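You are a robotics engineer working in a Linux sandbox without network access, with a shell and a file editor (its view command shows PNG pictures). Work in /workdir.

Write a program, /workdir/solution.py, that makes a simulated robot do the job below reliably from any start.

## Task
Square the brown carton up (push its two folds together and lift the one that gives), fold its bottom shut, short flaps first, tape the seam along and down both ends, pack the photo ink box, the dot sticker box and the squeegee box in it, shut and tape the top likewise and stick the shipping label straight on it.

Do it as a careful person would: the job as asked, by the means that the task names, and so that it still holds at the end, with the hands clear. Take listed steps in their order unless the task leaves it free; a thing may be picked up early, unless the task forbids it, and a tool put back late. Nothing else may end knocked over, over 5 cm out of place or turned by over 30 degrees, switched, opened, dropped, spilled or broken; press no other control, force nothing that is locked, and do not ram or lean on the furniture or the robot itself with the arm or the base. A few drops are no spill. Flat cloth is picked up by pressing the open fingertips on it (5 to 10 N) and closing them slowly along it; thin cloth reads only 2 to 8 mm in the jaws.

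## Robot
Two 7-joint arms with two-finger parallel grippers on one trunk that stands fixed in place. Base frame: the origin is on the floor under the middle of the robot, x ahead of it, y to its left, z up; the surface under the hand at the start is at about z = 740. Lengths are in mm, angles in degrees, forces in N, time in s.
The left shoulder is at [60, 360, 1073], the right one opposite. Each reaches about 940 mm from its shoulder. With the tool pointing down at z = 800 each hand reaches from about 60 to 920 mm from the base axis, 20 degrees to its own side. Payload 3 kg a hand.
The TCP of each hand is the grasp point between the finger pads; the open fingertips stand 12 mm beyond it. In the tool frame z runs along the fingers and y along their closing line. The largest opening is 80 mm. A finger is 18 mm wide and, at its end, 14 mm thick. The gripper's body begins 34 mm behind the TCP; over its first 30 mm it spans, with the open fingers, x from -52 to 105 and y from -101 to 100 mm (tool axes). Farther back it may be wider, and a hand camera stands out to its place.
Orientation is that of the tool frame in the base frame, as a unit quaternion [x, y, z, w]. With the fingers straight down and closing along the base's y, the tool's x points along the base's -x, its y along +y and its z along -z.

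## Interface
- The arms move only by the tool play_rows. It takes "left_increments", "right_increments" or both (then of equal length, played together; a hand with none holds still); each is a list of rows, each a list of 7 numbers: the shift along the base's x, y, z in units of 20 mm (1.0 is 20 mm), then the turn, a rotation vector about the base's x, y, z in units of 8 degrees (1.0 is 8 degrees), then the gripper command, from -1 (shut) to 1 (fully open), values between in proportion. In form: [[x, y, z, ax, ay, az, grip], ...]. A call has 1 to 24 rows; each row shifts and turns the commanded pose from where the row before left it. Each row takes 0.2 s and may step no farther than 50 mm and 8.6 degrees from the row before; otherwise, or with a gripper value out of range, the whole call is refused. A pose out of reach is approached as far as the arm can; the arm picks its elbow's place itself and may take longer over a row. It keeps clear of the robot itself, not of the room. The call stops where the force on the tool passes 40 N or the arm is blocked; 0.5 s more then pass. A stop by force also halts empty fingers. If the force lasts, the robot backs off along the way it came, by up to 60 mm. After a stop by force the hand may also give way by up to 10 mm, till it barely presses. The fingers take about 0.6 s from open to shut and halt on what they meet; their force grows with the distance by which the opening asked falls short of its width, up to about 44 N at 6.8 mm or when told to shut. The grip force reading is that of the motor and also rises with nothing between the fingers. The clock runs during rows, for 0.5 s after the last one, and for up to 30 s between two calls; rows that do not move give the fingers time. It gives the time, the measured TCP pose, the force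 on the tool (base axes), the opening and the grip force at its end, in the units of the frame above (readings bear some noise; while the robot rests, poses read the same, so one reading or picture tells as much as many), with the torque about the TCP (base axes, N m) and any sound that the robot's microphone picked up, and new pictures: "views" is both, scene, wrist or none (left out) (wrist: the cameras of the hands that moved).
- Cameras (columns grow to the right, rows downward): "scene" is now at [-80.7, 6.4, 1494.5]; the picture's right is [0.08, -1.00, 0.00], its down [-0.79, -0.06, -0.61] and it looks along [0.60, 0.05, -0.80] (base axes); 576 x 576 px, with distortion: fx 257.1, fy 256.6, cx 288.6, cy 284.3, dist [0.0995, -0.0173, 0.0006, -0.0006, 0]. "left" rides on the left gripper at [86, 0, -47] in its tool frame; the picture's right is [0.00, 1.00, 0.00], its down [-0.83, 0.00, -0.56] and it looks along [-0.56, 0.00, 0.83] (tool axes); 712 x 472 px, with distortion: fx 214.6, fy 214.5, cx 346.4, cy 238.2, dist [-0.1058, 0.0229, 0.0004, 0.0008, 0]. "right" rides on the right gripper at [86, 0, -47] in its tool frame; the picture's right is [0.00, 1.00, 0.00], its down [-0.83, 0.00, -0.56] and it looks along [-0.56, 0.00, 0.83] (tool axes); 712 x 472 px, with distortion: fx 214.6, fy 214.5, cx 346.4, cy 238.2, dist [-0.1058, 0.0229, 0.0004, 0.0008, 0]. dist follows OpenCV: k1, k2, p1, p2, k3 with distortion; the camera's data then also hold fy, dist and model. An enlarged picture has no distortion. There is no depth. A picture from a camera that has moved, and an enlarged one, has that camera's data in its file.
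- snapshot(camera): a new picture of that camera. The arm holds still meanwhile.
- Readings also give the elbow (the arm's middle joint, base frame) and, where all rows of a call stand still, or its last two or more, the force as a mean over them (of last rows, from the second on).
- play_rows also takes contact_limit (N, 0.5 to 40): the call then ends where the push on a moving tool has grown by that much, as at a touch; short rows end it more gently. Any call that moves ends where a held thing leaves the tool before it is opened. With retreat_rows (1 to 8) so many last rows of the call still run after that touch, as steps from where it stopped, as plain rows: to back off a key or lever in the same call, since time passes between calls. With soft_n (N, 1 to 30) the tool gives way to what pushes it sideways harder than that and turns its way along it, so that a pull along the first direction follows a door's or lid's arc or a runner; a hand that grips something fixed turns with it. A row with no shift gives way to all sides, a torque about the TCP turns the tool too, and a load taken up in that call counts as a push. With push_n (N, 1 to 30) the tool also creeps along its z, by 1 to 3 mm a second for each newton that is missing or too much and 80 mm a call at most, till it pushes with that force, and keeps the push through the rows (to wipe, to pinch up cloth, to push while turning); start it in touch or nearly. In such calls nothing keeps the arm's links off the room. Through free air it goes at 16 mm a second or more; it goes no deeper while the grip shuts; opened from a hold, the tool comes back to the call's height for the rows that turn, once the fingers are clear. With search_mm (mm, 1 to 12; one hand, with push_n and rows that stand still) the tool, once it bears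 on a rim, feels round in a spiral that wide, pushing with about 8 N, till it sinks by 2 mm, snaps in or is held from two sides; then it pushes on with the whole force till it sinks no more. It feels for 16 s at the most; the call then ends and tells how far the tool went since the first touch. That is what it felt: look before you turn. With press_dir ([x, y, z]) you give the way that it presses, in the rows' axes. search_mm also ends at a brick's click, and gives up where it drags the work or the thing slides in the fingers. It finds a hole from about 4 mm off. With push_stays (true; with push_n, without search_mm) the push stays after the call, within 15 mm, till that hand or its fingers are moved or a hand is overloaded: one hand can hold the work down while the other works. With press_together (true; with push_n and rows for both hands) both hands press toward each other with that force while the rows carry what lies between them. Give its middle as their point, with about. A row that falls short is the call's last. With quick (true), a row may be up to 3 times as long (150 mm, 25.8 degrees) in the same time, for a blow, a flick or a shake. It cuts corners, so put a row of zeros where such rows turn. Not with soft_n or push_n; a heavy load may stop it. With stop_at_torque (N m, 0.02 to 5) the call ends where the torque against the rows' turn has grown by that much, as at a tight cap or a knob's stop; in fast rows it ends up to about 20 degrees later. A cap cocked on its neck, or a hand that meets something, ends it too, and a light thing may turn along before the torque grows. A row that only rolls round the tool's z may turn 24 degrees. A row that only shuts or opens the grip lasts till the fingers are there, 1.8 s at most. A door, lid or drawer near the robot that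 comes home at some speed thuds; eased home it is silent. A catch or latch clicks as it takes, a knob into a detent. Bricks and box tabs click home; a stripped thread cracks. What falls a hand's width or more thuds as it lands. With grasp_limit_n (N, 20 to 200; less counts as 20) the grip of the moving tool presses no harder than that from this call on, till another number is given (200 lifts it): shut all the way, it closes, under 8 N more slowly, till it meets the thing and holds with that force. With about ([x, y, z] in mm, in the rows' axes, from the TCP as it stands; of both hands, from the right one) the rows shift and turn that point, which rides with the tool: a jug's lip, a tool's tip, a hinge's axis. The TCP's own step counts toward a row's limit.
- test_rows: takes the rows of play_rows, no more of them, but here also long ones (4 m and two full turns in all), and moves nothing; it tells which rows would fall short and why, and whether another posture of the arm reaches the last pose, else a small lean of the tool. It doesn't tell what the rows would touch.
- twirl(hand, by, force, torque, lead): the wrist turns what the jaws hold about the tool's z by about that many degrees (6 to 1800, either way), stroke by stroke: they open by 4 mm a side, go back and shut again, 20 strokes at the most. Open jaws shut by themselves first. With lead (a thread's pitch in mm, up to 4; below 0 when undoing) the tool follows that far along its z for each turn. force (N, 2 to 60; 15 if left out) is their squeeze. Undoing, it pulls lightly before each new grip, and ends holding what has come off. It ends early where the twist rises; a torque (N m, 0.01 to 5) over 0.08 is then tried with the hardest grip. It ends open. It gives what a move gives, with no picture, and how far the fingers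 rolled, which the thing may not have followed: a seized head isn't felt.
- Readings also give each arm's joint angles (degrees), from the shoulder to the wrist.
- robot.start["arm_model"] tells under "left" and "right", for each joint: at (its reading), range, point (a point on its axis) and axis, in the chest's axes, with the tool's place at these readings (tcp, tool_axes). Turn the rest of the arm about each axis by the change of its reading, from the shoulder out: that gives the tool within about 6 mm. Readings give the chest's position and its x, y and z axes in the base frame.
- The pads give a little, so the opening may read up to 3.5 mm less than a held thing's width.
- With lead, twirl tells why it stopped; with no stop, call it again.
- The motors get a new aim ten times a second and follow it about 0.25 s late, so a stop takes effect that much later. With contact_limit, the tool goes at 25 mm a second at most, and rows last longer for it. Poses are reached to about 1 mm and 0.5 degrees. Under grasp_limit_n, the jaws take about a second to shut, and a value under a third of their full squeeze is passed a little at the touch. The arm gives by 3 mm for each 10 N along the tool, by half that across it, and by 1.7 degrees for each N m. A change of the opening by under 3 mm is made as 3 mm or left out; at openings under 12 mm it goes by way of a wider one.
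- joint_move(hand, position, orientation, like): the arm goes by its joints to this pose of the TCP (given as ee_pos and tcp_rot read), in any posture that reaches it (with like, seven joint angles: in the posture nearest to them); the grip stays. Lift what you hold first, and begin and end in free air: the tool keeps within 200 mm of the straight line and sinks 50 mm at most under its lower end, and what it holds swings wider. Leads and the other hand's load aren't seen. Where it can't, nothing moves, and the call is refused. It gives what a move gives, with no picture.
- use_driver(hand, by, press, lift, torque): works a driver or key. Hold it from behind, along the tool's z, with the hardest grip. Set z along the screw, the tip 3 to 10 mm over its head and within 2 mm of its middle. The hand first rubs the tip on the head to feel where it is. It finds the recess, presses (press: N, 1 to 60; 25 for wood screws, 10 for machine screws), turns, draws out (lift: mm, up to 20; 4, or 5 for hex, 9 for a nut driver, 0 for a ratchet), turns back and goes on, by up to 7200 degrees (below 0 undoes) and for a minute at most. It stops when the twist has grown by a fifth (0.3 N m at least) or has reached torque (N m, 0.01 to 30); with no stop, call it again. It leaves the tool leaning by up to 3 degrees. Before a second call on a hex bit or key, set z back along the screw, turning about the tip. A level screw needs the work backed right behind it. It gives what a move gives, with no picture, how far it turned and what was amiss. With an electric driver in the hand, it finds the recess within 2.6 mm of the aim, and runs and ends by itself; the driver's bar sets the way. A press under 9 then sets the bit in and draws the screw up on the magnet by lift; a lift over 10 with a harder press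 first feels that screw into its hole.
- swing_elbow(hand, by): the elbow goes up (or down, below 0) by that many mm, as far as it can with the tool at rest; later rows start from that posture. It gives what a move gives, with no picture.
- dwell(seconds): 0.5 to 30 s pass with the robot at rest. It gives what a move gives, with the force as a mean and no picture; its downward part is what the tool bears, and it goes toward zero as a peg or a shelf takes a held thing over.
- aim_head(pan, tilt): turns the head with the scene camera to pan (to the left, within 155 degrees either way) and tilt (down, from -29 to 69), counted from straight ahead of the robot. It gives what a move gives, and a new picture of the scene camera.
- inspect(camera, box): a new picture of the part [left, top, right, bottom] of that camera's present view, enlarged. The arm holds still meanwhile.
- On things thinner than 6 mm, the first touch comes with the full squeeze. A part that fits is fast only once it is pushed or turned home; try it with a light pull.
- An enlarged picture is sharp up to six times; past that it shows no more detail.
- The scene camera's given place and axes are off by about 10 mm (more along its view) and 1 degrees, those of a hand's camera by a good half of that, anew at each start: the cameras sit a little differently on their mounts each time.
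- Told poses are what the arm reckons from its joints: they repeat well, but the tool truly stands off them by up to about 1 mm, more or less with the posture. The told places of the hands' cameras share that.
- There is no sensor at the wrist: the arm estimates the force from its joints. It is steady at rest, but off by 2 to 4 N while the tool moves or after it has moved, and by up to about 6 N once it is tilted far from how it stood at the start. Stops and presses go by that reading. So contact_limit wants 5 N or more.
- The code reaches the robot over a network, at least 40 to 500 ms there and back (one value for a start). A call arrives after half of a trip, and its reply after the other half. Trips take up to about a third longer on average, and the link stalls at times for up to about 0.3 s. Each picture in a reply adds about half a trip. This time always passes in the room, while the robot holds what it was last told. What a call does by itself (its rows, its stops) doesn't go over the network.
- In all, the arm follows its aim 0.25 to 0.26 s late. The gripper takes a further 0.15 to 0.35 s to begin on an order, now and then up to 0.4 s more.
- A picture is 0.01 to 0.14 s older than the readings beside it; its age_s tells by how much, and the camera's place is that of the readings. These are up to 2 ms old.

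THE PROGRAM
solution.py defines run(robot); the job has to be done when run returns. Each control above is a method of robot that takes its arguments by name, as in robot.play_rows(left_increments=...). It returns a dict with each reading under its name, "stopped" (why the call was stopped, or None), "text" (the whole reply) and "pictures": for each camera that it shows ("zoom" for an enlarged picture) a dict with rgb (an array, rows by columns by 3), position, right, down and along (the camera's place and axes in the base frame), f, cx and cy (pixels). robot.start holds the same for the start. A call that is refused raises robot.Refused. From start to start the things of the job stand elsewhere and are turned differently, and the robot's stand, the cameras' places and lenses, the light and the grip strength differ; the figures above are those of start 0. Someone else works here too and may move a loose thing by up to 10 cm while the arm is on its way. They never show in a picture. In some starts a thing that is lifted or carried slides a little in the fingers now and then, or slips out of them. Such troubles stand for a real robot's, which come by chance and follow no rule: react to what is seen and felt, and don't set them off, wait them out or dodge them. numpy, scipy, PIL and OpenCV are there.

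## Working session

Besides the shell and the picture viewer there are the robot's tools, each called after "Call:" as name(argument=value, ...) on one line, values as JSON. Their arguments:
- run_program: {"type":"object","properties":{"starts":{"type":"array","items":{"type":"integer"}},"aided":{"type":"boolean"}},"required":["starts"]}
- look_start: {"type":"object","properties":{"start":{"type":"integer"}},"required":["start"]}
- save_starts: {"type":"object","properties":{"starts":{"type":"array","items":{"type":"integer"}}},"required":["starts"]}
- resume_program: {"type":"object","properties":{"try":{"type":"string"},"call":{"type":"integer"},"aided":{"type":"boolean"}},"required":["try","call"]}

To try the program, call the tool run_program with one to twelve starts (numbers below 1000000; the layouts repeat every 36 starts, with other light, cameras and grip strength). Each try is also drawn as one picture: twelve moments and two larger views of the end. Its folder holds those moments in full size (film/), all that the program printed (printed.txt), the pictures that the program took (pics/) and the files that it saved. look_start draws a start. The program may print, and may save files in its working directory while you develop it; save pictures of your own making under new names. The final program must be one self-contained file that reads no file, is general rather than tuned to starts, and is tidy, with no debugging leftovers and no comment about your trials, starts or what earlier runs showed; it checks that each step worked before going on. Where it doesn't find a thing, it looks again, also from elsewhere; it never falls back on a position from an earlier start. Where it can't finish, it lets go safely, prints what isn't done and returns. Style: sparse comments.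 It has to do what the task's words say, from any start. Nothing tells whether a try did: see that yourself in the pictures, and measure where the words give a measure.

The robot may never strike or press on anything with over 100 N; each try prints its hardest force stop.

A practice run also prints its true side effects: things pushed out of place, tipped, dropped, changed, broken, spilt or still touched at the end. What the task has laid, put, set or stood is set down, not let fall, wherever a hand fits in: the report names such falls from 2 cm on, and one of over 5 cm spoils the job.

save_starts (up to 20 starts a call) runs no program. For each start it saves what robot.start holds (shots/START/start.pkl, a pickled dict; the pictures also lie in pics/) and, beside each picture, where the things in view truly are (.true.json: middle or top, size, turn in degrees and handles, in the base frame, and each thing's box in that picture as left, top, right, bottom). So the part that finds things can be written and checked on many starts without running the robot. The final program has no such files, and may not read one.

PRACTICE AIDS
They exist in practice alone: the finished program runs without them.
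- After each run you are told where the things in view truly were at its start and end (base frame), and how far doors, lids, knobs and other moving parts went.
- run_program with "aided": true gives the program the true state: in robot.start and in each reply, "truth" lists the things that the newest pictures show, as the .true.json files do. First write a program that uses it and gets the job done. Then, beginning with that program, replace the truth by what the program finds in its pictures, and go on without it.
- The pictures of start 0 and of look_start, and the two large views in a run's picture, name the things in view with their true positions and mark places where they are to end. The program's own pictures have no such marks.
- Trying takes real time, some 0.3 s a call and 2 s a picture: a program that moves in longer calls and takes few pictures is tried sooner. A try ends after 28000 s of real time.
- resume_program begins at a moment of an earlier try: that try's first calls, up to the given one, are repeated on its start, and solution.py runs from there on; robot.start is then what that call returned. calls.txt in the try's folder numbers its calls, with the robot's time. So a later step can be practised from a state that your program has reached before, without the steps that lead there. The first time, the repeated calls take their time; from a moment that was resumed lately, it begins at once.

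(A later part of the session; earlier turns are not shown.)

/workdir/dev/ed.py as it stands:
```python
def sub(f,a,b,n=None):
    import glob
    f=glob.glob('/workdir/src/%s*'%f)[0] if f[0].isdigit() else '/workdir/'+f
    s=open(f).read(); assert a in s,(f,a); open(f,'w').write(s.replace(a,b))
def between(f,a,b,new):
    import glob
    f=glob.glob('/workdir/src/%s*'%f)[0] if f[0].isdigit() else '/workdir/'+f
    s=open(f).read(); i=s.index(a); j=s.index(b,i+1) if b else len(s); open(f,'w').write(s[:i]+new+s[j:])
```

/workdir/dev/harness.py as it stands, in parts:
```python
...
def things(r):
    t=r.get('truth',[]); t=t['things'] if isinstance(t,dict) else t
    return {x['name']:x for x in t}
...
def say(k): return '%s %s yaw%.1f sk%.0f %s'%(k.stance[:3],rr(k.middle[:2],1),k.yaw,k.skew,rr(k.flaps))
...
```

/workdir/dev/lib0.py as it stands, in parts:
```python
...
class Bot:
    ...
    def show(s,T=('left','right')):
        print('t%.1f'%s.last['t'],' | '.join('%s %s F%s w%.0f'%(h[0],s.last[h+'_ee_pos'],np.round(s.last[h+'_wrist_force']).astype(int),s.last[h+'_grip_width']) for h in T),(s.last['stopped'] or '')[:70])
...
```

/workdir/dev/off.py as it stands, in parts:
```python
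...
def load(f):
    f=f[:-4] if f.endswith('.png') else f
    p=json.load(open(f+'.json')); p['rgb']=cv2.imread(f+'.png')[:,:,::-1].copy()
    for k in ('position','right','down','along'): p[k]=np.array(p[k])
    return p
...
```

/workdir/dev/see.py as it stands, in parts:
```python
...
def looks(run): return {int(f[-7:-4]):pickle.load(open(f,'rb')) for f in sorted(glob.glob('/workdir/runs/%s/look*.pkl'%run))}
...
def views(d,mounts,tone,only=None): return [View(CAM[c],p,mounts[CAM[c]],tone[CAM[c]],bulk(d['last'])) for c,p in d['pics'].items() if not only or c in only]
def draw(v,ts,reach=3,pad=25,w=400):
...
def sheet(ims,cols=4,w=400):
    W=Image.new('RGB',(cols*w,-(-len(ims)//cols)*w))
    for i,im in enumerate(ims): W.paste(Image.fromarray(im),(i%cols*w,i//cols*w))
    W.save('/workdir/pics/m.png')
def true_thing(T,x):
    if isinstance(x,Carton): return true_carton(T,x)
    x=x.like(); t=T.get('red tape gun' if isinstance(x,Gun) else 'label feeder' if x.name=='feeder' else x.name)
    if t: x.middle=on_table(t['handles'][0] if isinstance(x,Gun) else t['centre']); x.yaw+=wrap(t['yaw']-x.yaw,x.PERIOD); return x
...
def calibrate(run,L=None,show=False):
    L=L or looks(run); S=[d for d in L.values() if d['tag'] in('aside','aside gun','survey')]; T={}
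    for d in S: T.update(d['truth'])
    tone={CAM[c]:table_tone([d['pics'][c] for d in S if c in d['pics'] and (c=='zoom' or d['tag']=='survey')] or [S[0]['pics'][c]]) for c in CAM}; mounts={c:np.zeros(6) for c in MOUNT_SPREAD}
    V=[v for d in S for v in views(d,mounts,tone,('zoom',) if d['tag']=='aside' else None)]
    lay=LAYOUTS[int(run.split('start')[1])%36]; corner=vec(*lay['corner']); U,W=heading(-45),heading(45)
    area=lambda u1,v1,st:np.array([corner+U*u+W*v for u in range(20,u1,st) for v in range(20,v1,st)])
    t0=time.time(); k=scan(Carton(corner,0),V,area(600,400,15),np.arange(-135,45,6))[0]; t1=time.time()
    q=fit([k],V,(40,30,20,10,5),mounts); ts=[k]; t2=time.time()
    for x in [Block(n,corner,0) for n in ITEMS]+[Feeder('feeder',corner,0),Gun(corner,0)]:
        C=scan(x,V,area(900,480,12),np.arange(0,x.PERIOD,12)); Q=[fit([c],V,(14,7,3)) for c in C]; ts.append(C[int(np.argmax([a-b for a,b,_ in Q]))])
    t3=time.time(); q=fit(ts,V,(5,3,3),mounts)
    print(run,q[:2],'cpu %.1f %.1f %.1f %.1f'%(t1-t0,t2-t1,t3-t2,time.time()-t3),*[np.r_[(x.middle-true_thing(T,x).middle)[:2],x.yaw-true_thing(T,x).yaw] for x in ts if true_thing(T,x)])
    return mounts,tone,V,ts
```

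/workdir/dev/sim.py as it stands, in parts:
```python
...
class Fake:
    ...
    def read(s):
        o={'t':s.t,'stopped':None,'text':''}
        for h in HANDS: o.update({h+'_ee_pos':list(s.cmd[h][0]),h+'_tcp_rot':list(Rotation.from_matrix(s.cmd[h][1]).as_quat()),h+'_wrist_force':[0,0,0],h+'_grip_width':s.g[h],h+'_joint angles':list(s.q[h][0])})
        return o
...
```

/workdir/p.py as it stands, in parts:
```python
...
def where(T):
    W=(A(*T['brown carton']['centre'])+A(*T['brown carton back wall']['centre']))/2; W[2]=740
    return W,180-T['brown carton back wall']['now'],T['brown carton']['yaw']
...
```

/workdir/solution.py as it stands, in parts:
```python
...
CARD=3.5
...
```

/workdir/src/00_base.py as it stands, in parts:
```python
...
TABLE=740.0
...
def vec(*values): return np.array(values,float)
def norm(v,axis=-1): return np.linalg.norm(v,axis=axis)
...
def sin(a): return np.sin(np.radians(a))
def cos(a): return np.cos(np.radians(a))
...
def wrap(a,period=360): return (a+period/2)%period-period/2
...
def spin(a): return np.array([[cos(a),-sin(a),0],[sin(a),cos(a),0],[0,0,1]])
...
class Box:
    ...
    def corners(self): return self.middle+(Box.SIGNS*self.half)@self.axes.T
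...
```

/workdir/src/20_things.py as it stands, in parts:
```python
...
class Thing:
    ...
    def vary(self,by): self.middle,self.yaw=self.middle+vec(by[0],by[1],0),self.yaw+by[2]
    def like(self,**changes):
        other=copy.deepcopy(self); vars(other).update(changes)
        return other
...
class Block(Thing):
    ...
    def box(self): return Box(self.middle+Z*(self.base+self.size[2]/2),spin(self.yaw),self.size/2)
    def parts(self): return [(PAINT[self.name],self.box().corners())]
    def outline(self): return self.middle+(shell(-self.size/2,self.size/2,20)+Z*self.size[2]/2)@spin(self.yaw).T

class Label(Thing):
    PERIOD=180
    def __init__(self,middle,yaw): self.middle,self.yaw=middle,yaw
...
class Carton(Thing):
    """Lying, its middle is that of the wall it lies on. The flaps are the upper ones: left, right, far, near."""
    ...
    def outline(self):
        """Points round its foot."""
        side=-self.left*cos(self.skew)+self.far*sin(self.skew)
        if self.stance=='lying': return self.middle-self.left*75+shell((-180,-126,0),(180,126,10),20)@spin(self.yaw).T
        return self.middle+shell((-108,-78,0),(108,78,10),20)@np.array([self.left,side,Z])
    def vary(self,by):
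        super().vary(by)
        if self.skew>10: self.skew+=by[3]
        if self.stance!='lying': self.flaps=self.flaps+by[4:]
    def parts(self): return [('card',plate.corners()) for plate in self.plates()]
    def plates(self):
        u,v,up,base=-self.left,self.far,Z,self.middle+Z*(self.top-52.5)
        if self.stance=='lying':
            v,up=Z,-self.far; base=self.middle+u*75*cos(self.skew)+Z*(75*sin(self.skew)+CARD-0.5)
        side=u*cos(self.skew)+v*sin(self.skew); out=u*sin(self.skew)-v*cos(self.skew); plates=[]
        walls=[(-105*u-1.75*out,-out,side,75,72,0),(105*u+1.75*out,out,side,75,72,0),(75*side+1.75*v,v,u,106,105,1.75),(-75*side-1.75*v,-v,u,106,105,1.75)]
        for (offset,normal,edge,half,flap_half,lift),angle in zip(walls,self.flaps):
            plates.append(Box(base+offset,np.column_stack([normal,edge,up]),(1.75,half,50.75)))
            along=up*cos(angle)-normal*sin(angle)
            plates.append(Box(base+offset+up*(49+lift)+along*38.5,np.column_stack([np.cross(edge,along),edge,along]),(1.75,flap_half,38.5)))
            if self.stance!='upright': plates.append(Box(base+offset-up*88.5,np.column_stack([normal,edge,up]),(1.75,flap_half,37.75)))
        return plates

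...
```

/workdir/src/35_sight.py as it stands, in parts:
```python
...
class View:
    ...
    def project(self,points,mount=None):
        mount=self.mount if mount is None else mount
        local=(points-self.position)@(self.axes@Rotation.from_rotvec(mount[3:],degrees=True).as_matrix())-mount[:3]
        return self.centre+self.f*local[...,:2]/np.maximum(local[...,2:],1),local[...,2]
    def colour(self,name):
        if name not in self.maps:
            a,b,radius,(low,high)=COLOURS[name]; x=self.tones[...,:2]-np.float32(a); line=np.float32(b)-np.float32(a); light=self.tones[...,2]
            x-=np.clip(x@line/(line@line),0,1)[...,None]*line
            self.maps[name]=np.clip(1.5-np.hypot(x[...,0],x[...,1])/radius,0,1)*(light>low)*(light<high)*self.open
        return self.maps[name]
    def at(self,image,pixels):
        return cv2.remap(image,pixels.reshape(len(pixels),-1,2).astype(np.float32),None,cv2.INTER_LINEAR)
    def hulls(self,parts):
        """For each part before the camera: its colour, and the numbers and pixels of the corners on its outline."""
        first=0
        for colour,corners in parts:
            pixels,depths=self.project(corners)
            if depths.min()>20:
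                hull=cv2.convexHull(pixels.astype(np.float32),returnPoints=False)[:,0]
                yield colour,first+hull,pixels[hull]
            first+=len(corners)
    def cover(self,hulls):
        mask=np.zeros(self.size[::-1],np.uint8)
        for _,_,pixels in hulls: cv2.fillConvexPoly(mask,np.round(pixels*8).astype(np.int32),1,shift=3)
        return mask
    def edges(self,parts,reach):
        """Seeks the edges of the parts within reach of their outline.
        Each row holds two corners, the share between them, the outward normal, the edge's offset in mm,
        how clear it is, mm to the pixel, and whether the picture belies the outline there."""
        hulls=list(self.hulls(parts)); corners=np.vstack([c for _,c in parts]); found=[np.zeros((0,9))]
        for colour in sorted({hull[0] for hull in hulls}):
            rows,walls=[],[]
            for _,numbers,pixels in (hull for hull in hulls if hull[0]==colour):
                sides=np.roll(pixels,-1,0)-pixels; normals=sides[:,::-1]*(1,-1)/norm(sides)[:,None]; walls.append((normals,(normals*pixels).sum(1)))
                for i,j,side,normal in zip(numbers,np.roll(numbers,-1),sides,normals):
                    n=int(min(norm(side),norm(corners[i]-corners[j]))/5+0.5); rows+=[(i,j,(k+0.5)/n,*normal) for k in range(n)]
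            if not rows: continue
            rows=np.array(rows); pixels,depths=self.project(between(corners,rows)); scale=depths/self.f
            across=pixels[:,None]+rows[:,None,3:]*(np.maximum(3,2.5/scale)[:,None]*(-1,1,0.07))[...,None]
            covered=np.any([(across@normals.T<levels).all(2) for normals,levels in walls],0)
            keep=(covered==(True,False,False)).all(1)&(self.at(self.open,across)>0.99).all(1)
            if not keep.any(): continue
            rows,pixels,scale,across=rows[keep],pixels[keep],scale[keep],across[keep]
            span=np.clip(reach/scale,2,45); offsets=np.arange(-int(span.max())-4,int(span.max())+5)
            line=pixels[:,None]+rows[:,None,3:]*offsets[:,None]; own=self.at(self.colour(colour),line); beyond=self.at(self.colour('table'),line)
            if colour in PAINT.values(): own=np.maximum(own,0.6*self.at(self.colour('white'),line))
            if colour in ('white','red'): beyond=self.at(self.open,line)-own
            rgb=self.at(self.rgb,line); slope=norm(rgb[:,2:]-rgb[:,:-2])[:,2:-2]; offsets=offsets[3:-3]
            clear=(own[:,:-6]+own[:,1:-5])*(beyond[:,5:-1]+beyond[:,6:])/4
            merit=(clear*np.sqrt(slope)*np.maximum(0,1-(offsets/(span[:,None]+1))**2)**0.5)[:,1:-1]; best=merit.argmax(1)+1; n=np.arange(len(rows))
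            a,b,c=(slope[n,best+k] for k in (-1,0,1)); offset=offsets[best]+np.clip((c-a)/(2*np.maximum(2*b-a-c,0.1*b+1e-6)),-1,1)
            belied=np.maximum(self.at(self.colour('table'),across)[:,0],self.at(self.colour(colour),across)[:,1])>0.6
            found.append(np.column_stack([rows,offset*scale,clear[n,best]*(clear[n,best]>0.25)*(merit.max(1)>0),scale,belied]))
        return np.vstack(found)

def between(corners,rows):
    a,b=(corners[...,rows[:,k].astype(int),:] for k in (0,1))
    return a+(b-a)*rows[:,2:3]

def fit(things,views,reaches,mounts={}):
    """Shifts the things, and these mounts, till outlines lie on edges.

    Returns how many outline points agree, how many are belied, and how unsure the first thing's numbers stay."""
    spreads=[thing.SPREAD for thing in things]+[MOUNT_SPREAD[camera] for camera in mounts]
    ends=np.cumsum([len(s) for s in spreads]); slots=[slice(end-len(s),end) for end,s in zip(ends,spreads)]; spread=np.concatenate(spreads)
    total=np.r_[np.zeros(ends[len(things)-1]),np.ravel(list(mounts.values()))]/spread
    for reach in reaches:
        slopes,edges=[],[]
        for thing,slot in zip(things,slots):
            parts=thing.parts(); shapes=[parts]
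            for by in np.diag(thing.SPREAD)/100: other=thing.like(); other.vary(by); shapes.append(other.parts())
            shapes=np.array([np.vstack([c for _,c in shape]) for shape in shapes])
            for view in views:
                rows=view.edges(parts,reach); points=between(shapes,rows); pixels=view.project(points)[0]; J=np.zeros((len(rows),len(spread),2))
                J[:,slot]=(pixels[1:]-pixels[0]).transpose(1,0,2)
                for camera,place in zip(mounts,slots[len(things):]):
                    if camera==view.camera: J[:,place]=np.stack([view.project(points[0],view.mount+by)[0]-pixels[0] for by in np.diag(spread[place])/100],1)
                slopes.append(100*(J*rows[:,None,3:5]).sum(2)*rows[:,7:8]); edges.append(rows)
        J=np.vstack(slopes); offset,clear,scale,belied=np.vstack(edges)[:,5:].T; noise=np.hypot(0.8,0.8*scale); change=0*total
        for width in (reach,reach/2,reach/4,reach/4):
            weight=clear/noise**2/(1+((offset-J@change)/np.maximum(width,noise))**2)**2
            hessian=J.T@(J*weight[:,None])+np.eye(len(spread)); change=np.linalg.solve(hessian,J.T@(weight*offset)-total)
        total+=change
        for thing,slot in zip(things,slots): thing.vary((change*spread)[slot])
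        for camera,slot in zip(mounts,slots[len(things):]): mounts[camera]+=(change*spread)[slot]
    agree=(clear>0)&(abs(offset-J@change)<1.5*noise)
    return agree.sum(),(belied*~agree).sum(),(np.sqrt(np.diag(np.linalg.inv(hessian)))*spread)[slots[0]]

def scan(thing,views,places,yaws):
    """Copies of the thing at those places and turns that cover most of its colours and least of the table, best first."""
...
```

```bash
cd /workdir && export OMP_NUM_THREADS=1 OPENBLAS_NUM_THREADS=1 && python3 - <<'E'
exec(open('dev/ed.py').read())
sub('35',"    def colour(self,name):","""    def ground(self,pixels):
        \"\"\"The points of the table's plane that these pixels show.\"\"\"
        axes=self.axes@Rotation.from_rotvec(self.mount[3:],degrees=True).as_matrix(); origin=self.position+axes@self.mount[:3]
        rays=np.c_[(pixels-self.centre)/self.f,np.ones(len(pixels))]@axes.T
        return origin+rays*(TABLE-origin[2])/np.minimum(rays[:,2:],-0.01)
    def colour(self,name):""")
between('35',"def fit(","    spreads=",'''class Match:
    """How many outline points agree with the pictures, how many are belied, and how unsure the place and turn stay."""
    def __init__(self,thing,agree,belied,unsure):
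        self.thing,self.agree,self.belied,self.unsure=thing,agree,belied,unsure
        self.value=agree-2*belied; self.wrong=belied>6+0.15*agree
        self.sure=not self.wrong and agree>=20 and unsure[:3].max()<1.5

def fit(things,views,reaches,mounts=()):
    """Shifts the things, and these mounts, till outlines lie on edges."""
''')
sub('35',"np.ravel(list(mounts.values()))","np.ravel([mounts[camera] for camera in mounts])")
sub('35',"return agree.sum(),(belied*~agree).sum(),(np.sqrt(np.diag(np.linalg.inv(hessian)))*spread)[slots[0]]","return Match(things[0],agree.sum(),(belied*~agree).sum(),np.sqrt(np.diag(np.linalg.inv(hessian)))*spread)")
open('src/35_sight.py','a').write('''
def read_flaps(carton,views):
    """Sets a flap that clearly stands otherwise than thought."""
    changed=False
    for i in range(4):
        def parts(angle): return carton.like(flaps=np.where(np.arange(4)==i,angle,carton.flaps)).parts()
        n=1+i*len(carton.plates())//4; angles=np.r_[carton.flaps[i],-70:91:10]; shapes=[parts(angle) for angle in angles]; scores=np.zeros(len(angles))
        for view in views:
            merit=(1.3*view.colour('card')+0.3*view.colour('tape')-0.7*view.colour('table')-0.3*view.open)*(1-view.cover(view.hulls(shapes[0][:n]+shapes[0][n+1:])))
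            pixel=(max(view.project(carton.at(0,0))[1],150)/view.f)**2
            scores+=[pixel*merit[view.cover(view.hulls(shape[n:n+1]))>0].sum() for shape in shapes]
        best=(scores-12*abs(angles-angles[0])-600*(angles!=angles[0])).argmax(); carton.flaps[i]=angles[best]; changed|=best>0
    return changed

def refine(thing,views,reach):
    thing=thing.like(); match=fit([thing],views,(reach,reach/2,reach/4,3))
    if isinstance(thing,Carton) and thing.stance!='lying' and match.agree>20 and read_flaps(thing,views): match=fit([thing],views,(8,4,3))
    return match

def search(thing,views,places,yaws): return max((refine(other,views,16) for other in scan(thing,views,places,yaws)),key=lambda match:match.value)

def locate(thing,views):
    """The best match at the thing's last place or, if that is in doubt, round it."""
    match=refine(thing,views,12)
    if match.sure: return match
    places=thing.middle+np.array([(x,y,0) for x in range(-120,121,10) for y in range(-120,121,10)])
    other=search(thing,views,places,thing.yaw+np.arange(-36,37,9))
    return other if other.sure and other.value>match.value else match
''')
sub('dev/see.py',"Q=[fit([c],V,(14,7,3)) for c in C]; ts.append(C[int(np.argmax([a-b for a,b,_ in Q]))])","ts.append(max([fit([c],V,(14,7,3)) for c in C],key=lambda m:m.value).thing)")
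sub('dev/see.py',"q[:2]","q.agree,q.belied")
open('dev/see.py','a').write('''
def guess_of(d):
    g=d['guess']
    if not g or d['tag']=='packed': return None
    c=Carton if 'stance' in g else Gun if 'name' not in g else Feeder if g['name']=='feeder' else Block
    x=c.__new__(c); x.__dict__.update(copy.deepcopy(g)); return x
def track(run,jit=3,only=''):
    L=looks(run); m,tone=pickle.load(open('/workdir/runs/%s/cal.pkl'%run,'rb')); out=[]; rnd=np.random.default_rng(1); seen={}
    for n,d in L.items():
        x=guess_of(d)
        if x is None or d['tag']=='carton []' or only not in d['tag']: continue
        t=true_thing(d['truth'],x); x.vary(np.r_[rnd.normal(0,jit,2),rnd.normal(0,jit/3),np.zeros(5)]); t0=time.time()
        V=views(d,m,tone); M=locate(x,V); y=M.thing
        tag=d['tag'].split("'")[1]+':'+(x.stance[:2] if isinstance(x,Carton) else getattr(x,'name','gun')[:3]); seen[tag]=seen.get(tag,0)+1
        if t is None: continue
        e=np.r_[((y.middle-t.middle)@spin(t.yaw))[:2],wrap(y.yaw-t.yaw,90 if 'dot' in tag else 180)]
        if isinstance(x,Carton): e=np.r_[e,y.skew-t.skew,y.flaps-t.flaps]
        out.append((tag+str(seen[tag]),run,n,e,M.agree,M.belied,M.sure,M.wrong,M.unsure[:3].max(),time.time()-t0))
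    return out
def report(R):
    tags=list(dict.fromkeys(r[0] for r in R))
    for t in tags:
        X=[r for r in R if r[0]==t]; E=np.array([r[3] for r in X])
        print('%-14s n%d'%(t,len(X)),'mean',E.mean(0)[:4],'max',abs(E).max(0),'agree>=%d bel<=%d uns%.1f t%.1f'%(min(r[4] for r in X),max(r[5] for r in X),max(r[8] for r in X),np.mean([r[9] for r in X])),*['%s/%d%s'%(r[1][1:3]+r[1][9:],r[2],'W' if r[7] else 'u' if not r[6] else '!') for r in X if not r[6] or abs(r[3][:3]).max()>3.5][:4])
''')
E
cat > /tmp/s.py <<'E'
exec(open('/workdir/dev/see.py').read())
from multiprocessing import Pool
R=sum(Pool(2).map(track,['064_start5','068_start56','068_start10','068_start67','067_start18','064_start33'],1),[]); pickle.dump(R,open('/tmp/R.pkl','wb')); report(R)
E
time python3 /tmp/s.py | sed 's/  */ /g'
```

```text
drag:ly1 n6 mean [-0.1 1.1 0.1 0. ] max [1.5 2.5 1. 0. 0. 0. 0. 0. ] agree>=228 bel<=32 uns0.2 t0.5
drag:ly2 n6 mean [ 0.1 -0.4 0.9 0. ] max [0.8 2.2 1.2 0. 0. 0. 0. 0. ] agree>=151 bel<=56 uns0.2 t0.8 6810/35W 6433/34W
rake:squ1 n1 mean [-0.4 0.1 0.1] max [0.4 0.1 0.1] agree>=108 bel<=0 uns0.3 t0.4
rake:squ2 n1 mean [-1.6 0.6 -0.1] max [1.6 0.6 0.1] agree>=105 bel<=0 uns0.4 t0.4
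open_up:ly1 n6 mean [-0.3 -1.1 0.9 0. ] max [1.1 2.4 1.2 0. 0. 0. 0. 0. ] agree>=151 bel<=30 uns0.3 t0.5
open_up:ly2 n6 mean [ 2. -2.4 0.3 2.6] max [ 3.8 8.1 1.5 15.8 0. 0. 0. 0. ] agree>=67 bel<=116 uns0.9 t1.0 645/64W 6856/70W 6810/74W 6867/75W
stand:ly1 n6 mean [ 0.3 -2.8 1. 0.3] max [1. 4.1 1.8 0.5 0. 0. 0. 0. ] agree>=139 bel<=43 uns0.4 t0.5 645/70W 6810/80! 6867/82! 6433/79!
stand:in1 n6 mean [ 1.2 0.1 -0.3 -0.2] max [2.6 1. 0.5 0.5 1.4 6.5 1.1 1.4] agree>=131 bel<=40 uns0.7 t0.6
square:in1 n6 mean [ 0.4 0.6 -0.4 0.1] max [1.6 2.5 1.2 1.1 0.9 3.9 1. 1.4] agree>=282 bel<=46 uns0.3 t0.6
square:in2 n6 mean [-0.6 0.3 -0.6 0. ] max [1.5 2.3 1.8 1.2 1.4 2. 0.7 2.2] agree>=251 bel<=110 uns0.2 t2.3 645/100W 6856/105W 6810/108W 6867/110W
fold_short:in1 n6 mean [-0.3 0. -0. -0.1] max [2.7 1. 0.3 0.3 2.3 2.5 1.3 2.3] agree>=362 bel<=33 uns0.2 t0.6
fold_short:in2 n6 mean [-0.3 0. 0.3 -0.1] max [2.8 1.6 0.4 0.4 2.8 2. 2.8 2.3] agree>=282 bel<=45 uns0.2 t0.6
fold_long:in1 n6 mean [-0. 0.3 0.1 -0.2] max [2.5 1.2 0.6 0.4 0.4 1.6 4.6 1.3] agree>=255 bel<=64 uns0.2 t0.8 6856/124W
fold_long:in2 n6 mean [ 0.1 0.1 0.2 -0. ] max [1. 0.6 0.5 0.1 0. 0. 2.5 9.8] agree>=233 bel<=47 uns0.2 t0.8 6856/132W
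fold_long:in3 n6 mean [ 0.6 1.6 -0. -0.3] max [1.3 2. 0.9 0.7 0. 0. 5.3 5.6] agree>=225 bel<=46 uns0.2 t0.8 6718/118W
fold_long:in4 n6 mean [-0. 0.1 -0.1 0. ] max [ 1. 0.7 1.1 0.9 0. 27.4 2.5 4.8] agree>=232 bel<=162 uns0.2 t1.9 645/138W 6856/144W 6810/146W 6867/148W
check_tape:in1 n6 mean [-0.4 0. 0.3 0.5] max [ 3.5 1.2 0.9 1.4 101. 0. 2. 0.7] agree>=231 bel<=44 uns0.2 t1.3 6856/206W
flip:in1 n6 mean [-1.1 -0.3 0.3 0. ] max [ 3.8 1. 0.9 0.7 138. 0. 3.1 140.1] agree>=175 bel<=110 uns0.3 t2.7 645/193W 6856/212W 6810/204W 6867/216W
flip:up1 n6 mean [-0.2 -0.9 0.2 -0. ] max [ 1. 1.7 0.6 0.4 10. 4.5 0.8 1.6] agree>=166 bel<=229 uns0.2 t1.9 645/205W 6856/224W 6810/216W 6867/228W
flare:up1 n6 mean [-0.1 -0.6 -0.2 0.1] max [ 1.8 1.3 0.4 0.5 10. 4.8 1.1 58.7] agree>=234 bel<=108 uns0.2 t2.3 645/211W 6856/229W 6810/221W 6867/234W
flare:up2 n5 mean [ 1.2 -0.8 -0.2 -0.7] max [ 1.8 1.4 0.7 2. 12.5 9.4 2.5 8.6] agree>=161 bel<=182 uns0.4 t1.8 645/222W 6856/241W 6810/233W 6867/246W
flare:up3 n3 mean [ 0.9 -0.7 0.2 -0.3] max [ 1.2 1.6 0.3 0.7 2.5 5.2 1.5 59.8] agree>=202 bel<=194 uns0.3 t1.5 645/234W 6856/253W 6433/253W
pack:pho1 n3 mean [-0.3 0.4 -0.1] max [2.4 1.8 0.4] agree>=70 bel<=0 uns0.3 t0.1
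pick:pho1 n3 mean [ 1.3 0.3 -0.2] max [2.3 1.5 0.5] agree>=109 bel<=28 uns0.3 t0.3 6856/39W
pack:up1 n3 mean [ 0.8 -1. 0. -0.9] max [ 1.2 1.6 0.3 1.2 142.2 4.9 1.3 1.4] agree>=173 bel<=178 uns0.3 t1.5 645/254W 6856/273W 6433/272W
pack:dot1 n3 mean [ 0.5 0.8 -0.3] max [3. 1. 0.6] agree>=97 bel<=12 uns0.6 t0.3
pick:dot1 n3 mean [ 1.1 0.8 -0. ] max [3.2 0.9 0.3] agree>=120 bel<=0 uns0.5 t0.3
pack:up2 n3 mean [ 1.1 -0.8 0.3 -0.5] max [ 1.7 1.5 0.6 0.8 2.5 6. 1. 120. ] agree>=194 bel<=127 uns0.3 t1.9 645/282W 6856/301W 6433/300W
pack:squ1 n3 mean [ 0.3 -1.3 0. ] max [2.3 3.1 0.4] agree>=70 bel<=0 uns0.4 t0.2
pick:squ1 n5 mean [-0.2 -0.7 -0.2] max [2.2 3. 0.4] agree>=84 bel<=0 uns0.4 t0.3
pack:up3 n3 mean [ 1.3 -1.2 0. -0.3] max [2. 2. 0.4 0.6 2.5 5.2 0.8 1. ] agree>=243 bel<=101 uns0.2 t1.5 645/309W 6856/328W 6433/329W
fold_short:up1 n3 mean [-2. -1.1 0.2 -0.6] max [2.6 1.9 0.4 1. 2.4 1. 0.7 0.8] agree>=188 bel<=99 uns0.3 t1.7 645/321W 6856/340W 6433/341W
fold_short:up2 n3 mean [-1.6 -1. 0.3 -0.2] max [3. 2. 0.6 0.5 2.2 1.5 2.5 2. ] agree>=167 bel<=134 uns0.3 t1.7 645/327W 6856/346W 6433/347W
slide:up1 n3 mean [ 0.1 -1. -0.1 0.4] max [1.1 2.4 0.8 1.3 0. 0. 1.9 1.4] agree>=157 bel<=164 uns0.4 t2.0 645/332W 6856/351W 6433/352W
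slide:up2 n3 mean [-2.1 -0.9 0.2 0.5] max [2.4 1.5 0.8 1.1 0.1 0.1 5.2 0.9] agree>=178 bel<=153 uns0.2 t2.4 645/341W 6856/360W 6433/361W
fold_long:up1 n2 mean [ 0.2 0. -0.2 1.1] max [ 0.7 0.4 0.6 1.9 2.5 24.3 3.2 0.9] agree>=160 bel<=145 uns0.2 t2.4 645/347W 6856/366W
fold_long:up2 n2 mean [ 0.8 -0.3 0.5 -1.7] max [2.1 0.5 0.5 3.4 0. 0. 1.8 0.5] agree>=201 bel<=116 uns0.2 t1.2 6856/374W
fold_long:up3 n2 mean [ 1.4 0.2 0.1 -2.6] max [2. 0.3 0.2 3.7 0. 0. 0.8 1.2] agree>=183 bel<=84 uns0.2 t1.2 6856/379W
fold_long:up4 n2 mean [-1.2 0.1 0.3 0.2] max [1.4 0.4 0.7 0.4 0. 0. 1.2 2.9] agree>=222 bel<=24 uns0.2 t0.6
check_tape:up1 n2 mean [-2.5 -0.2 -0.4 0.8] max [ 3.1 0.3 0.4 0.8 90.2 0. 4.9 3.3] agree>=211 bel<=63 uns0.2 t1.2 6856/435W
label:fee1 n2 mean [0.2 3.2 0. ] max [0.6 5.3 0.4] agree>=118 bel<=63 uns0.2 t0.4 6856/452W
label:fee2 n2 mean [-1.9 0.6 -0.1] max [3.3 0.8 0.4] agree>=153 bel<=60 uns0.2 t0.5 6856/458W
label:up1 n2 mean [-1.7 -0.3 -0. 0.1] max [2.4 0.7 0.5 0.6 0. 0. 1.8 2.3] agree>=200 bel<=82 uns0.2 t1.0 6856/470W
label:up2 n2 mean [-1.5 -0.1 -0.4 0.2] max [1.9 0.2 0.6 0.5 0.1 0.1 8.6 0. ] agree>=286 bel<=94 uns0.1 t1.3 6856/501W
restage:pho1 n1 mean [-2.3 1. -0.4] max [2.3 1. 0.4] agree>=98 bel<=24 uns0.3 t0.4 6856/54W
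pick:pho2 n1 mean [-2.3 1. -0.5] max [2.3 1. 0.5] agree>=93 bel<=1 uns0.3 t0.2
move_gun:gun3 n1 mean [ 1.8 -0.2 -0.1] max [1.8 0.2 0.1] agree>=299 bel<=13 uns0.2 t0.2
move_gun:gun4 n1 mean [ 2.3 -0.1 0.3] max [2.3 0.1 0.3] agree>=235 bel<=7 uns0.2 t0.2
restage:squ1 n2 mean [-0.4 0.3 -0.1] max [0.6 0.7 0.3] agree>=124 bel<=0 uns0.4 t0.3
restage:dot1 n1 mean [-0.6 1. -0.5] max [0.6 1. 0.5] agree>=134 bel<=0 uns0.5 t0.2
pick:dot2 n1 mean [-0.9 0.9 -0.6] max [0.9 0.9 0.6] agree>=140 bel<=0 uns0.5 t0.2
real	1m54.765s
user	3m23.018s
sys	0m1.753s
```

```bash
cd /workdir && export OMP_NUM_THREADS=1 OPENBLAS_NUM_THREADS=1 && cat >> dev/see.py <<'E'
def show(specs,w=320,cols=6,truth=False):
    ims=[]
    for s in specs.split():
        r,n=s.split('/'); run='0%s_start%s'%(r[:2],r[2:]); d=pickle.load(open('/workdir/runs/%s/look%03d.pkl'%(run,int(n)),'rb')); m,tone=pickle.load(open('/workdir/runs/%s/cal.pkl'%run,'rb'))
        x=guess_of(d); t=true_thing(d['truth'],x); V=views(d,m,tone); M=locate(x,V)
        print(s,d['tag'],M.agree,M.belied,*([say(M.thing),'| true',say(t)] if isinstance(x,Carton) else []))
        for v in V:
            try: ims.append(draw(v,[t if truth else M.thing],w=w))
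            except Exception: ims.append(np.zeros((w,w,3),np.uint8))
    sheet(ims,cols,w)
E
python3 - <<'E'
exec(open('/workdir/dev/see.py').read())
show('645/64 645/100 645/138 645/193 645/205 645/254 6810/35 6856/458',330)
E
```

```text
645/64 carton ['open_up'] 106 116.0 lyi [591.3, -306.8] yaw-51.9 sk36 [0, 0, 0, 0] | true lyi [590.0, -305.0] yaw-52.0 sk40 [0, 0, 0, 0]
645/100 carton ['square'] 297 73.0 inv [561.0, -216.3] yaw-67.9 sk89 [-2, 0, 1, 1] | true inv [561.5, -217.5] yaw-67.0 sk89 [-1, -2, 0, 0]
645/138 carton ['fold_long'] 234 59.0 inv [563.3, -214.2] yaw-63.9 sk88 [90, 90, 90, 87] | true inv [563.0, -214.0] yaw-64.0 sk87 [90, 90, 90, 90]
645/193 carton ['flip'] 202 92.0 inv [562.9, -213.5] yaw-62.8 sk87 [90, 90, 87, -46] | true inv [565.0, -215.5] yaw-63.0 sk87 [90, 90, 90, 90]
645/205 carton ['flip'] 242 140.0 upr [579.9, -297.2] yaw-59.0 sk93 [3, 3, -1, 2] | true upr [581.0, -297.5] yaw-59.0 sk93 [0, 0, 0, 1]
645/254 carton ['pack'] 208 174.0 upr [579.4, -298.0] yaw-60.1 sk92 [-66, -66, -63, -60] | true upr [579.5, -296.5] yaw-60.0 sk93 [-64, -61, -62, -60]
6810/35 carton ['drag'] 185 36.0 lyi [588.1, -149.8] yaw-55.0 sk2 [0, 0, 0, 0] | true lyi [588.0, -149.0] yaw-56.0 sk2 [0, 0, 0, 0]
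6856/458 block ['label'] 153 60.0
```

View /workdir/pics/m.png

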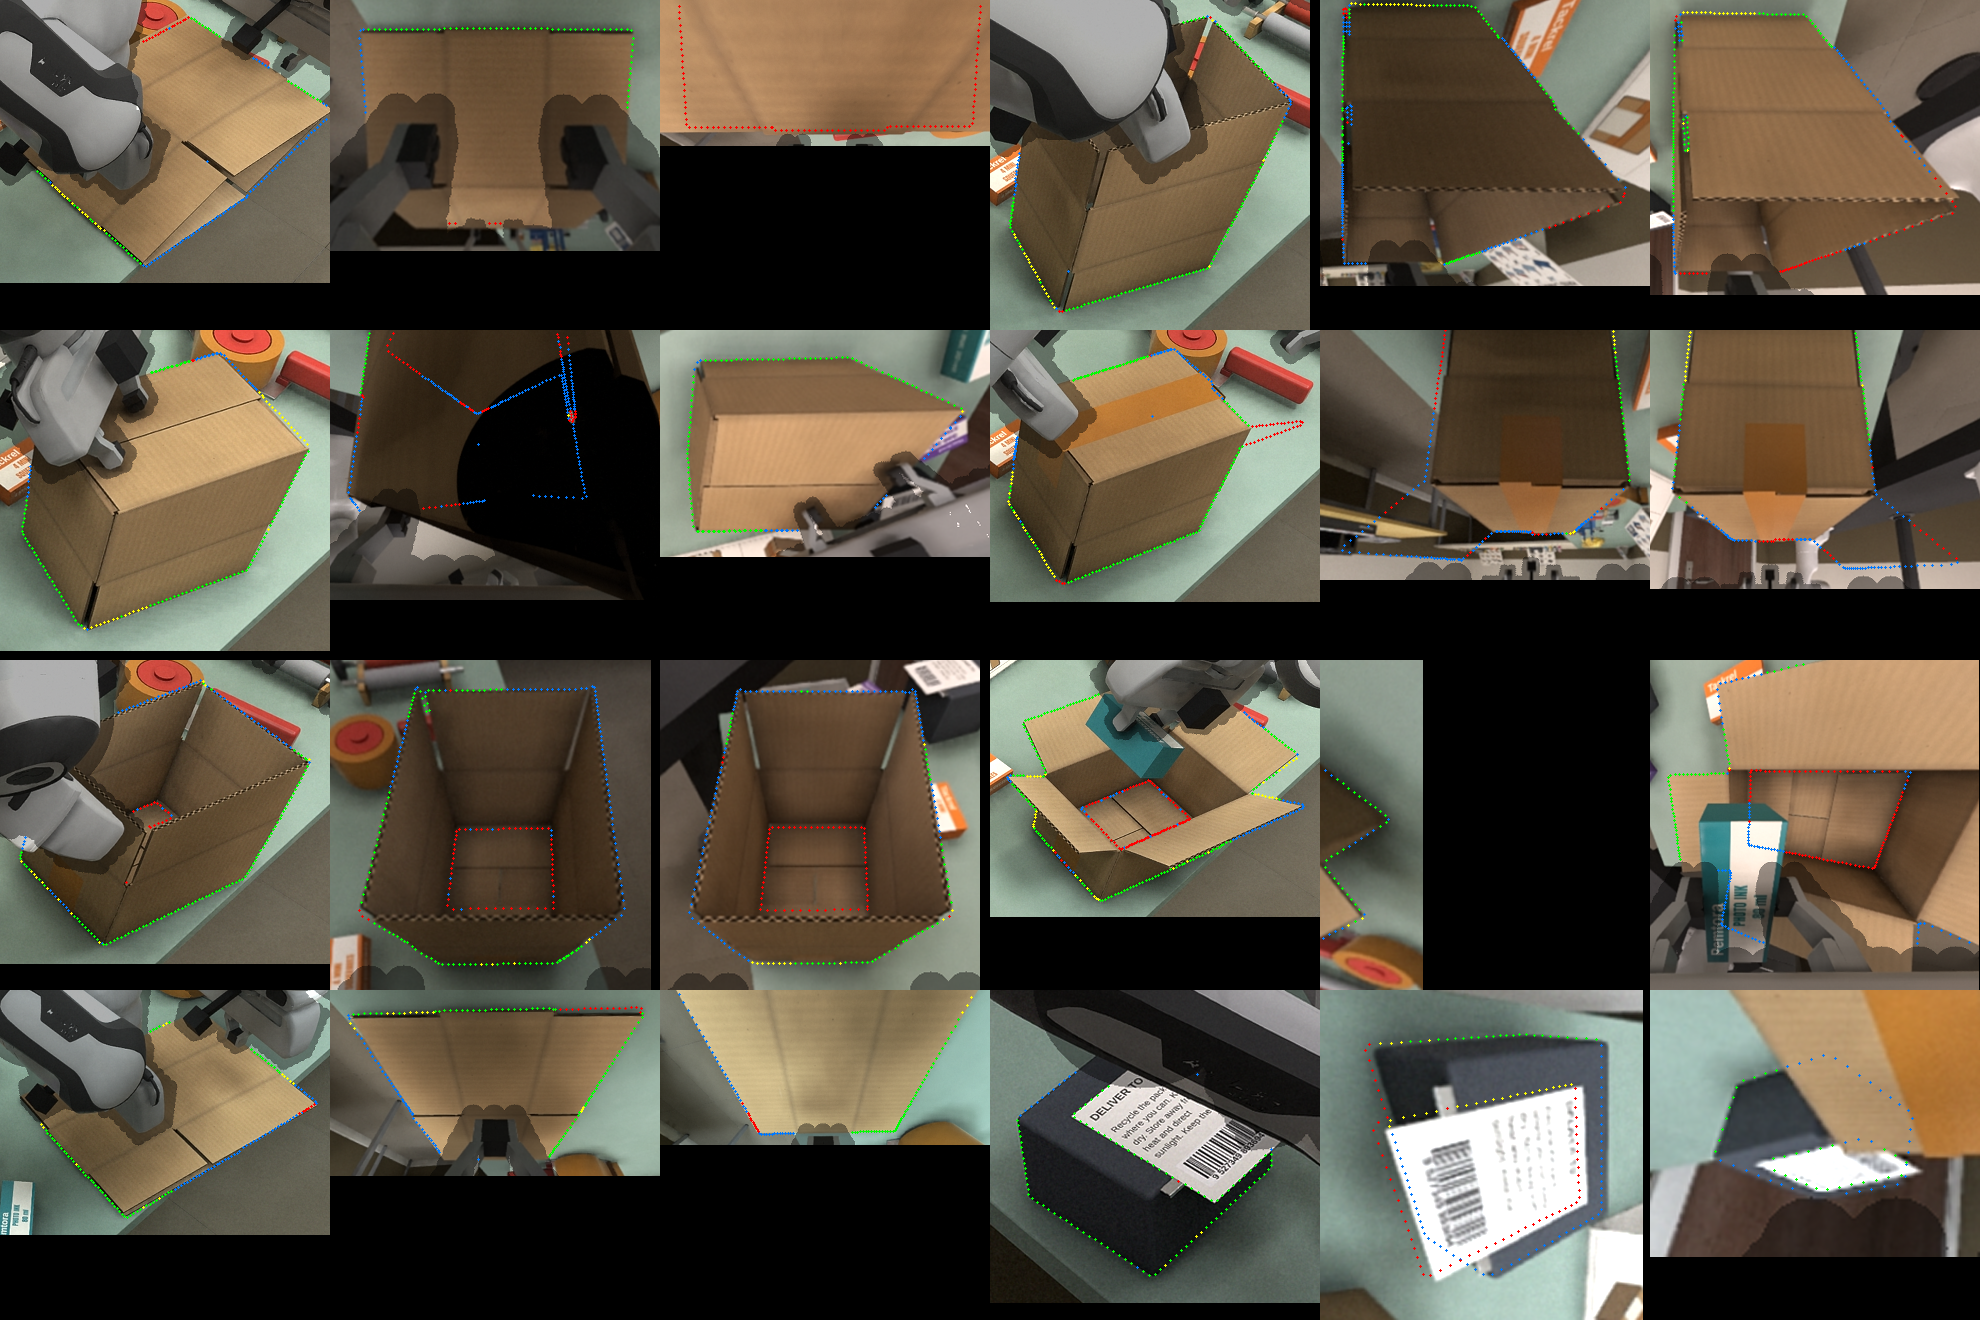

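```bash
cd /workdir && export OMP_NUM_THREADS=1 OPENBLAS_NUM_THREADS=1 && python3 - <<'E'
exec(open('dev/ed.py').read())
between('35',"        for colour,corners in parts:\n            pixels,depths","    def cover",'''        for colour,corners in parts:
            depths=self.project(corners)[1]-20; front,behind=np.flatnonzero(depths>0),np.flatnonzero(depths<=0)
            if len(front):
                cuts=[corners[i]+(corners[j]-corners[i])*depths[i]/(depths[i]-depths[j]) for i in front for j in behind]
                pixels=self.project(np.vstack([corners[front]]+cuts))[0]; hull=cv2.convexHull(pixels.astype(np.float32),returnPoints=False)[:,0]
                if len(hull)>2: yield colour,np.r_[first+front,np.full(len(cuts),-1)][hull],pixels[hull]
            first+=len(corners)
''')
sub('35',"the numbers and pixels of the corners on its outline.","the numbers (-1 where it is cut off) and pixels of the corners on its outline.")
sub('35',"n=int(min(norm(side),norm(corners[i]-corners[j]))/5+0.5);","n=int(min(norm(side),norm(corners[i]-corners[j]))/5+0.5)*(min(i,j)>=0);")
sub('35',"belied=np.maximum(self.at(self.colour('table'),across)[:,0],self.at(self.colour(colour),across)[:,1])>0.6","belied=self.at(self.colour('table'),across)[:,0]>0.6")
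sub('20',"    def parts(self): return [('card',plate.corners()) for plate in self.plates()]\n","""    def parts(self):
        parts=[('card',plate.corners()) for plate in self.plates()]
        if self.stance=='upright': parts.append(('card',Box(self.middle+Z*3.5,spin(self.yaw),(104,75,3)).corners()))
        return parts
""")
between('35',"def read_flaps","def search",'''def flap_angles(carton,views):
    """The angles at which the flaps cover most card and least else; those known so far, where nothing clearly speaks against them."""
    found=carton.flaps.copy()
    for i in range(4):
        n=1+i*len(carton.plates())//4; angles=np.r_[found[i],-70:91:10]; scores=np.zeros(len(angles))
        shapes=[carton.like(flaps=np.where(np.arange(4)==i,angle,found)).parts() for angle in angles]
        for view in views:
            merit=(view.colour('card')+0.3*view.colour('tape')-view.colour('table')-0.3*view.open)*(1-view.cover(view.hulls(shapes[0][:n]+shapes[0][n+1:])))
            scores+=[(view.project(shape[n][1].mean(0))[1]/view.f)**2*merit[view.cover(view.hulls(shape[n:n+1]))>0].sum() for shape in shapes]
        found[i]=angles[(scores-5*abs(angles-angles[0])-500*(angles!=angles[0])).argmax()]
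    return found

def refine(thing,views,reach):
    match=fit([thing.like()],views,(reach,reach/2,reach/4,3))
    if isinstance(thing,Carton) and thing.stance!='lying' and match.agree>20:
        flaps=flap_angles(match.thing,views)
        if any(flaps!=match.thing.flaps):
            other=fit([match.thing.like(flaps=flaps)],views,(8,4,3))
            if other.value>match.value+15: return other
    return match

''')
sub('dev/see.py',"def guess_of","""def bx(lo,hi): return Box((vec(*lo)+hi)/2,np.eye(3),(vec(*hi)-lo)/2).corners()
def guess_of""")
E
cat > /tmp/s.py <<'E'
exec(open('/workdir/dev/see.py').read())
class Shaped(Thing):
    def __init__(s,x,n): s.x=x; s.p=np.zeros(n); s.SPREAD=np.r_[0.7,0.7,0.25,0.3,1,1,1,1,[2]*n]
    def vary(s,by): s.x.vary(by[:8]); s.p=s.p+by[8:]
    def parts(s):
        k=s.x; p=s.p; out=[]; P=k.plates(); m=len(P)//4
        for i,b in enumerate(P):
            long=i//m>=2; kind=i%m; mid,half=b.middle.copy(),b.half.copy()
            def grow(axis,sign,d): half[axis]+=d/2; mid[:]+=b.axes[:,axis]*sign*d/2
            if kind==1: grow(2,1,p[0+long])
            if kind==2: grow(2,-1,p[2+long])
            half[1]+=p[4+long] if kind==0 else p[6+long]
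            if k.stance=='lying':
                if i//m in(0,2): mid[2]+=p[8]
                else: mid[2]+=p[9]
            else:
                mid+=b.axes[:,0]*0 if kind==1 else 0
                mid+=(P[i//m*m].axes[:,0])*p[8+long]
                if kind==0 and k.stance=='upright': grow(2,-1,p[2+long])
            out.append(('card',Box(mid,b.axes,half).corners()))
        return out+k.parts()[len(P):]
def one(run):
    L=looks(run); m,tone=pickle.load(open('/workdir/runs/%s/cal.pkl'%run,'rb')); out=[]
    for n,d in L.items():
        x=guess_of(d)
        if not isinstance(x,Carton) or d['tag']=='carton []': continue
        t=true_thing(d['truth'],x); s=Shaped(t,10); M=fit([s],views(d,m,tone),(5,4,3))
        out.append((t.stance+('flat' if t.skew<10 else ''),s.p,M.unsure[8:]))
    return out
from multiprocessing import Pool
R=sum(Pool(2).map(one,['064_start5','068_start48','068_start10','068_start67','067_start18','064_start33','067_start27','067_start3'],1),[])
print('flapS flapL lowS lowL wallwS wallwL flapwS flapwL outS/top outL/bot')
for st in('lyingflat','lying','inverted','upright'):
    p=np.array([r[1] for r in R if r[0]==st]); u=np.array([r[2] for r in R if r[0]==st]); w=np.maximum(1/u**2-0.25,1e-3); w=np.minimum(w,4)
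    print(st,len(p),(p*w).sum(0)/w.sum(0),np.median(u,0))
E
python3 /tmp/s.py
```

```text
flapS flapL lowS lowL wallwS wallwL flapwS flapwL outS/top outL/bot
lyingflat 23 [-2.9 -0.7 -2.6  1.   0.9 -0.1  1.  -2.9  0.5  0.1] [1.6 0.8 0.7 0.6 2.  0.3 2.  0.3 0.3 0.6]
lying 14 [-1.8 -0.3 -3.3  0.   0.  -0.1  0.1 -2.8  1.2  0.2] [2.  2.  0.7 0.8 2.  0.5 0.5 0.4 0.6 0.7]
inverted 75 [-2.6 -0.5 -2.   0.5  0.6  0.2  0.9 -2.  -0.8 -0.4] [2.  1.  0.8 0.6 1.2 0.4 0.8 0.4 0.3 0.2]
upright 40 [-1.9 -0.5 -0.2  1.6  1.6 -0.1  0.  -2.5 -1.5 -0.2] [0.8 0.7 1.  0.7 1.5 0.5 0.5 0.4 0.3 0.4]
```

```bash
cd /workdir && export OMP_NUM_THREADS=1 OPENBLAS_NUM_THREADS=1 && python3 - <<'E'
exec(open('dev/ed.py').read())
between('20',"        walls=[(-105","        return plates","""        walls=[(-105*u-1.3*out,-out,side,76,72.4,0),(105*u+1.3*out,out,side,76,72.4,0),(75*side+1.75*v,v,u,106,102.4,1.75),(-75*side-1.75*v,-v,u,106,102.4,1.75)]
        for (offset,normal,edge,half,flap_half,lift),angle in zip(walls,self.flaps):
            plates.append(Box(base+offset,np.column_stack([normal,edge,up]),(1.75,half,50.75)))
            along=up*cos(angle)-normal*sin(angle); length=37.3+lift/2
            plates.append(Box(base+offset+up*(49+lift)+along*length,np.column_stack([np.cross(edge,along),edge,along]),(1.75,flap_half,length)))
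            if self.stance!='upright': plates.append(Box(base+offset-up*(49+lift+length),np.column_stack([normal,edge,up]),(1.75,flap_half,length)))
""")
sub('20',"(104,75,3))","(103,77,3.4))"); sub('20',"+CARD-0.5)","+CARD)")
sub('dev/see.py',"('zoom',) if d['tag']=='aside' else None","None")
sub('dev/see.py',"k=scan(Carton(corner,0),V,area(600,400,15),np.arange(-135,45,6))[0]","k=search(Carton(corner,0),V[:1],area(600,400,15),np.arange(-135,45,6)).thing")
sub('dev/see.py',"    return mounts,tone,V,ts","    pickle.dump((mounts,tone),open('/workdir/runs/%s/cal.pkl'%run,'wb'))\n    return mounts,tone,V,ts")
sub('dev/see.py',"""        print('%-14s n%d'%(t,len(X)),'mean',E.mean(0)[:4],'max',abs(E).max(0),""","""        if abs(E[:,:3]).max()<3 and all(r[6] for r in X) and abs(E[:,3:]).max(initial=0)<8: continue
        print('%-14s n%d'%(t,len(X)),'mean',E.mean(0)[:4],'max',abs(E).max(0),""")
sub('dev/see.py',"    tags=list(","    print('rms',np.sqrt(np.mean([r[3][:3]**2 for r in R],0)),len(R),'t',np.mean([r[9] for r in R]))\n    tags=list(")
E
cat > /tmp/s.py <<'E'
exec(open('/workdir/dev/see.py').read())
from multiprocessing import Pool
def one(r): calibrate(r); return track(r)
R=sum(Pool(2).map(one,['064_start5','068_start48','068_start10','068_start67','067_start18','064_start33','067_start27','067_start20'],1),[]); pickle.dump(R,open('/tmp/R.pkl','wb')); report([r for r in R if r[1]!='067_start20'])
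E
time python3 /tmp/s.py | sed 's/  */ /g'
```

```text
068_start48 2481 1.0 cpu 0.6 1.2 6.6 0.8 [ 1.3 0.8 -0.5] [ 1. 1.4 -0.4] [0.9 0.7 0.2] [ 1.8 1.5 -0.1] [ 1.1 1.4 -0.3]
068_start10 2606 1.0 cpu 0.4 0.8 5.6 0.9 [-0.5 -0.5 0.4] [-0.4 -0.1 0.2] [-0.9 0.5 -0.4] [ 0.4 -0.2 -0.4] [-0.4 -0.1 -0.5] [ 0.8 -1.6 -0.1]
067_start18 2589 1.0 cpu 0.7 1.1 7.5 1.0 [ 0.1 -0.3 -0.1] [-0.1 0.2 -0.3] [-0.4 0.5 0.3] [ 0.8 0.5 -0.5] [-0.4 0.1 0.2] [ 1.5 -0.5 -0.2]
067_start27 2593 0.0 cpu 0.6 1.0 4.8 0.6 [-0.6 -0.4 0.3] [-0.3 -0. 0.3] [ 0.2 0.1 -0. ] [0.5 0.4 0.1] [ 0.8 0.3 -0.1] [ 0.6 -1.4 -0.2]
067_start20 976 317.0 cpu 0.4 0.7 3.9 0.5 [ 34.5 1.7 -89. ] [ 0.8 -0. -0.6] [ 0.6 -0.8 -0.4] [ 0.6 -0.1 -0.8] [0.1 0.3 0.4]
064_start5 2431 0.0 cpu 0.4 1.0 6.5 0.8 [0.2 0.2 0. ] [-0.5 1. -0. ] [-0.1 0.9 0. ] [0.7 0.5 0.4] [-0.1 0.9 -0.3]
068_start67 2570 1.0 cpu 0.7 1.3 7.6 0.9 [-0.8 -0.1 0.3] [-0.8 0.3 -0.2] [-0.9 1.1 -0.4] [ 0. -0.1 -0.3] [-0.5 0.8 -0.1] [ 0.8 -0.9 -0.2]
064_start33 2594 1.0 cpu 0.6 1.2 7.3 0.7 [-1.5 0. -0.1] [-1.5 0.5 0.3] [-1.1 0.2 0.2] [-0.9 -0.7 0.3] [-0.8 0.6 -0.2]
rms [0.7 0.9 0.4] 176 t 0.6329661174253984
square:in1 n7 mean [ 1.1 0.8 -0.5 0.1] max [3.1 3.1 0.7 0.4 0.8 0.9 2.1 2.1] agree>=302 bel<=0 uns0.3 t0.7
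fold_long:in3 n7 mean [ 0.1 1.4 -0.4 -0.1] max [0.7 3.1 1.1 0.3 0. 0. 1.3 5.6] agree>=215 bel<=30 uns0.2 t0.8
check_tape:in1 n6 mean [-0.6 -0.2 0.1 0.2] max [ 0.9 0.7 0.6 0.3 99.6 0. 3.2 0. ] agree>=273 bel<=6 uns0.2 t0.9
real	2m5.517s
user	3m37.229s
sys	0m1.945s
```

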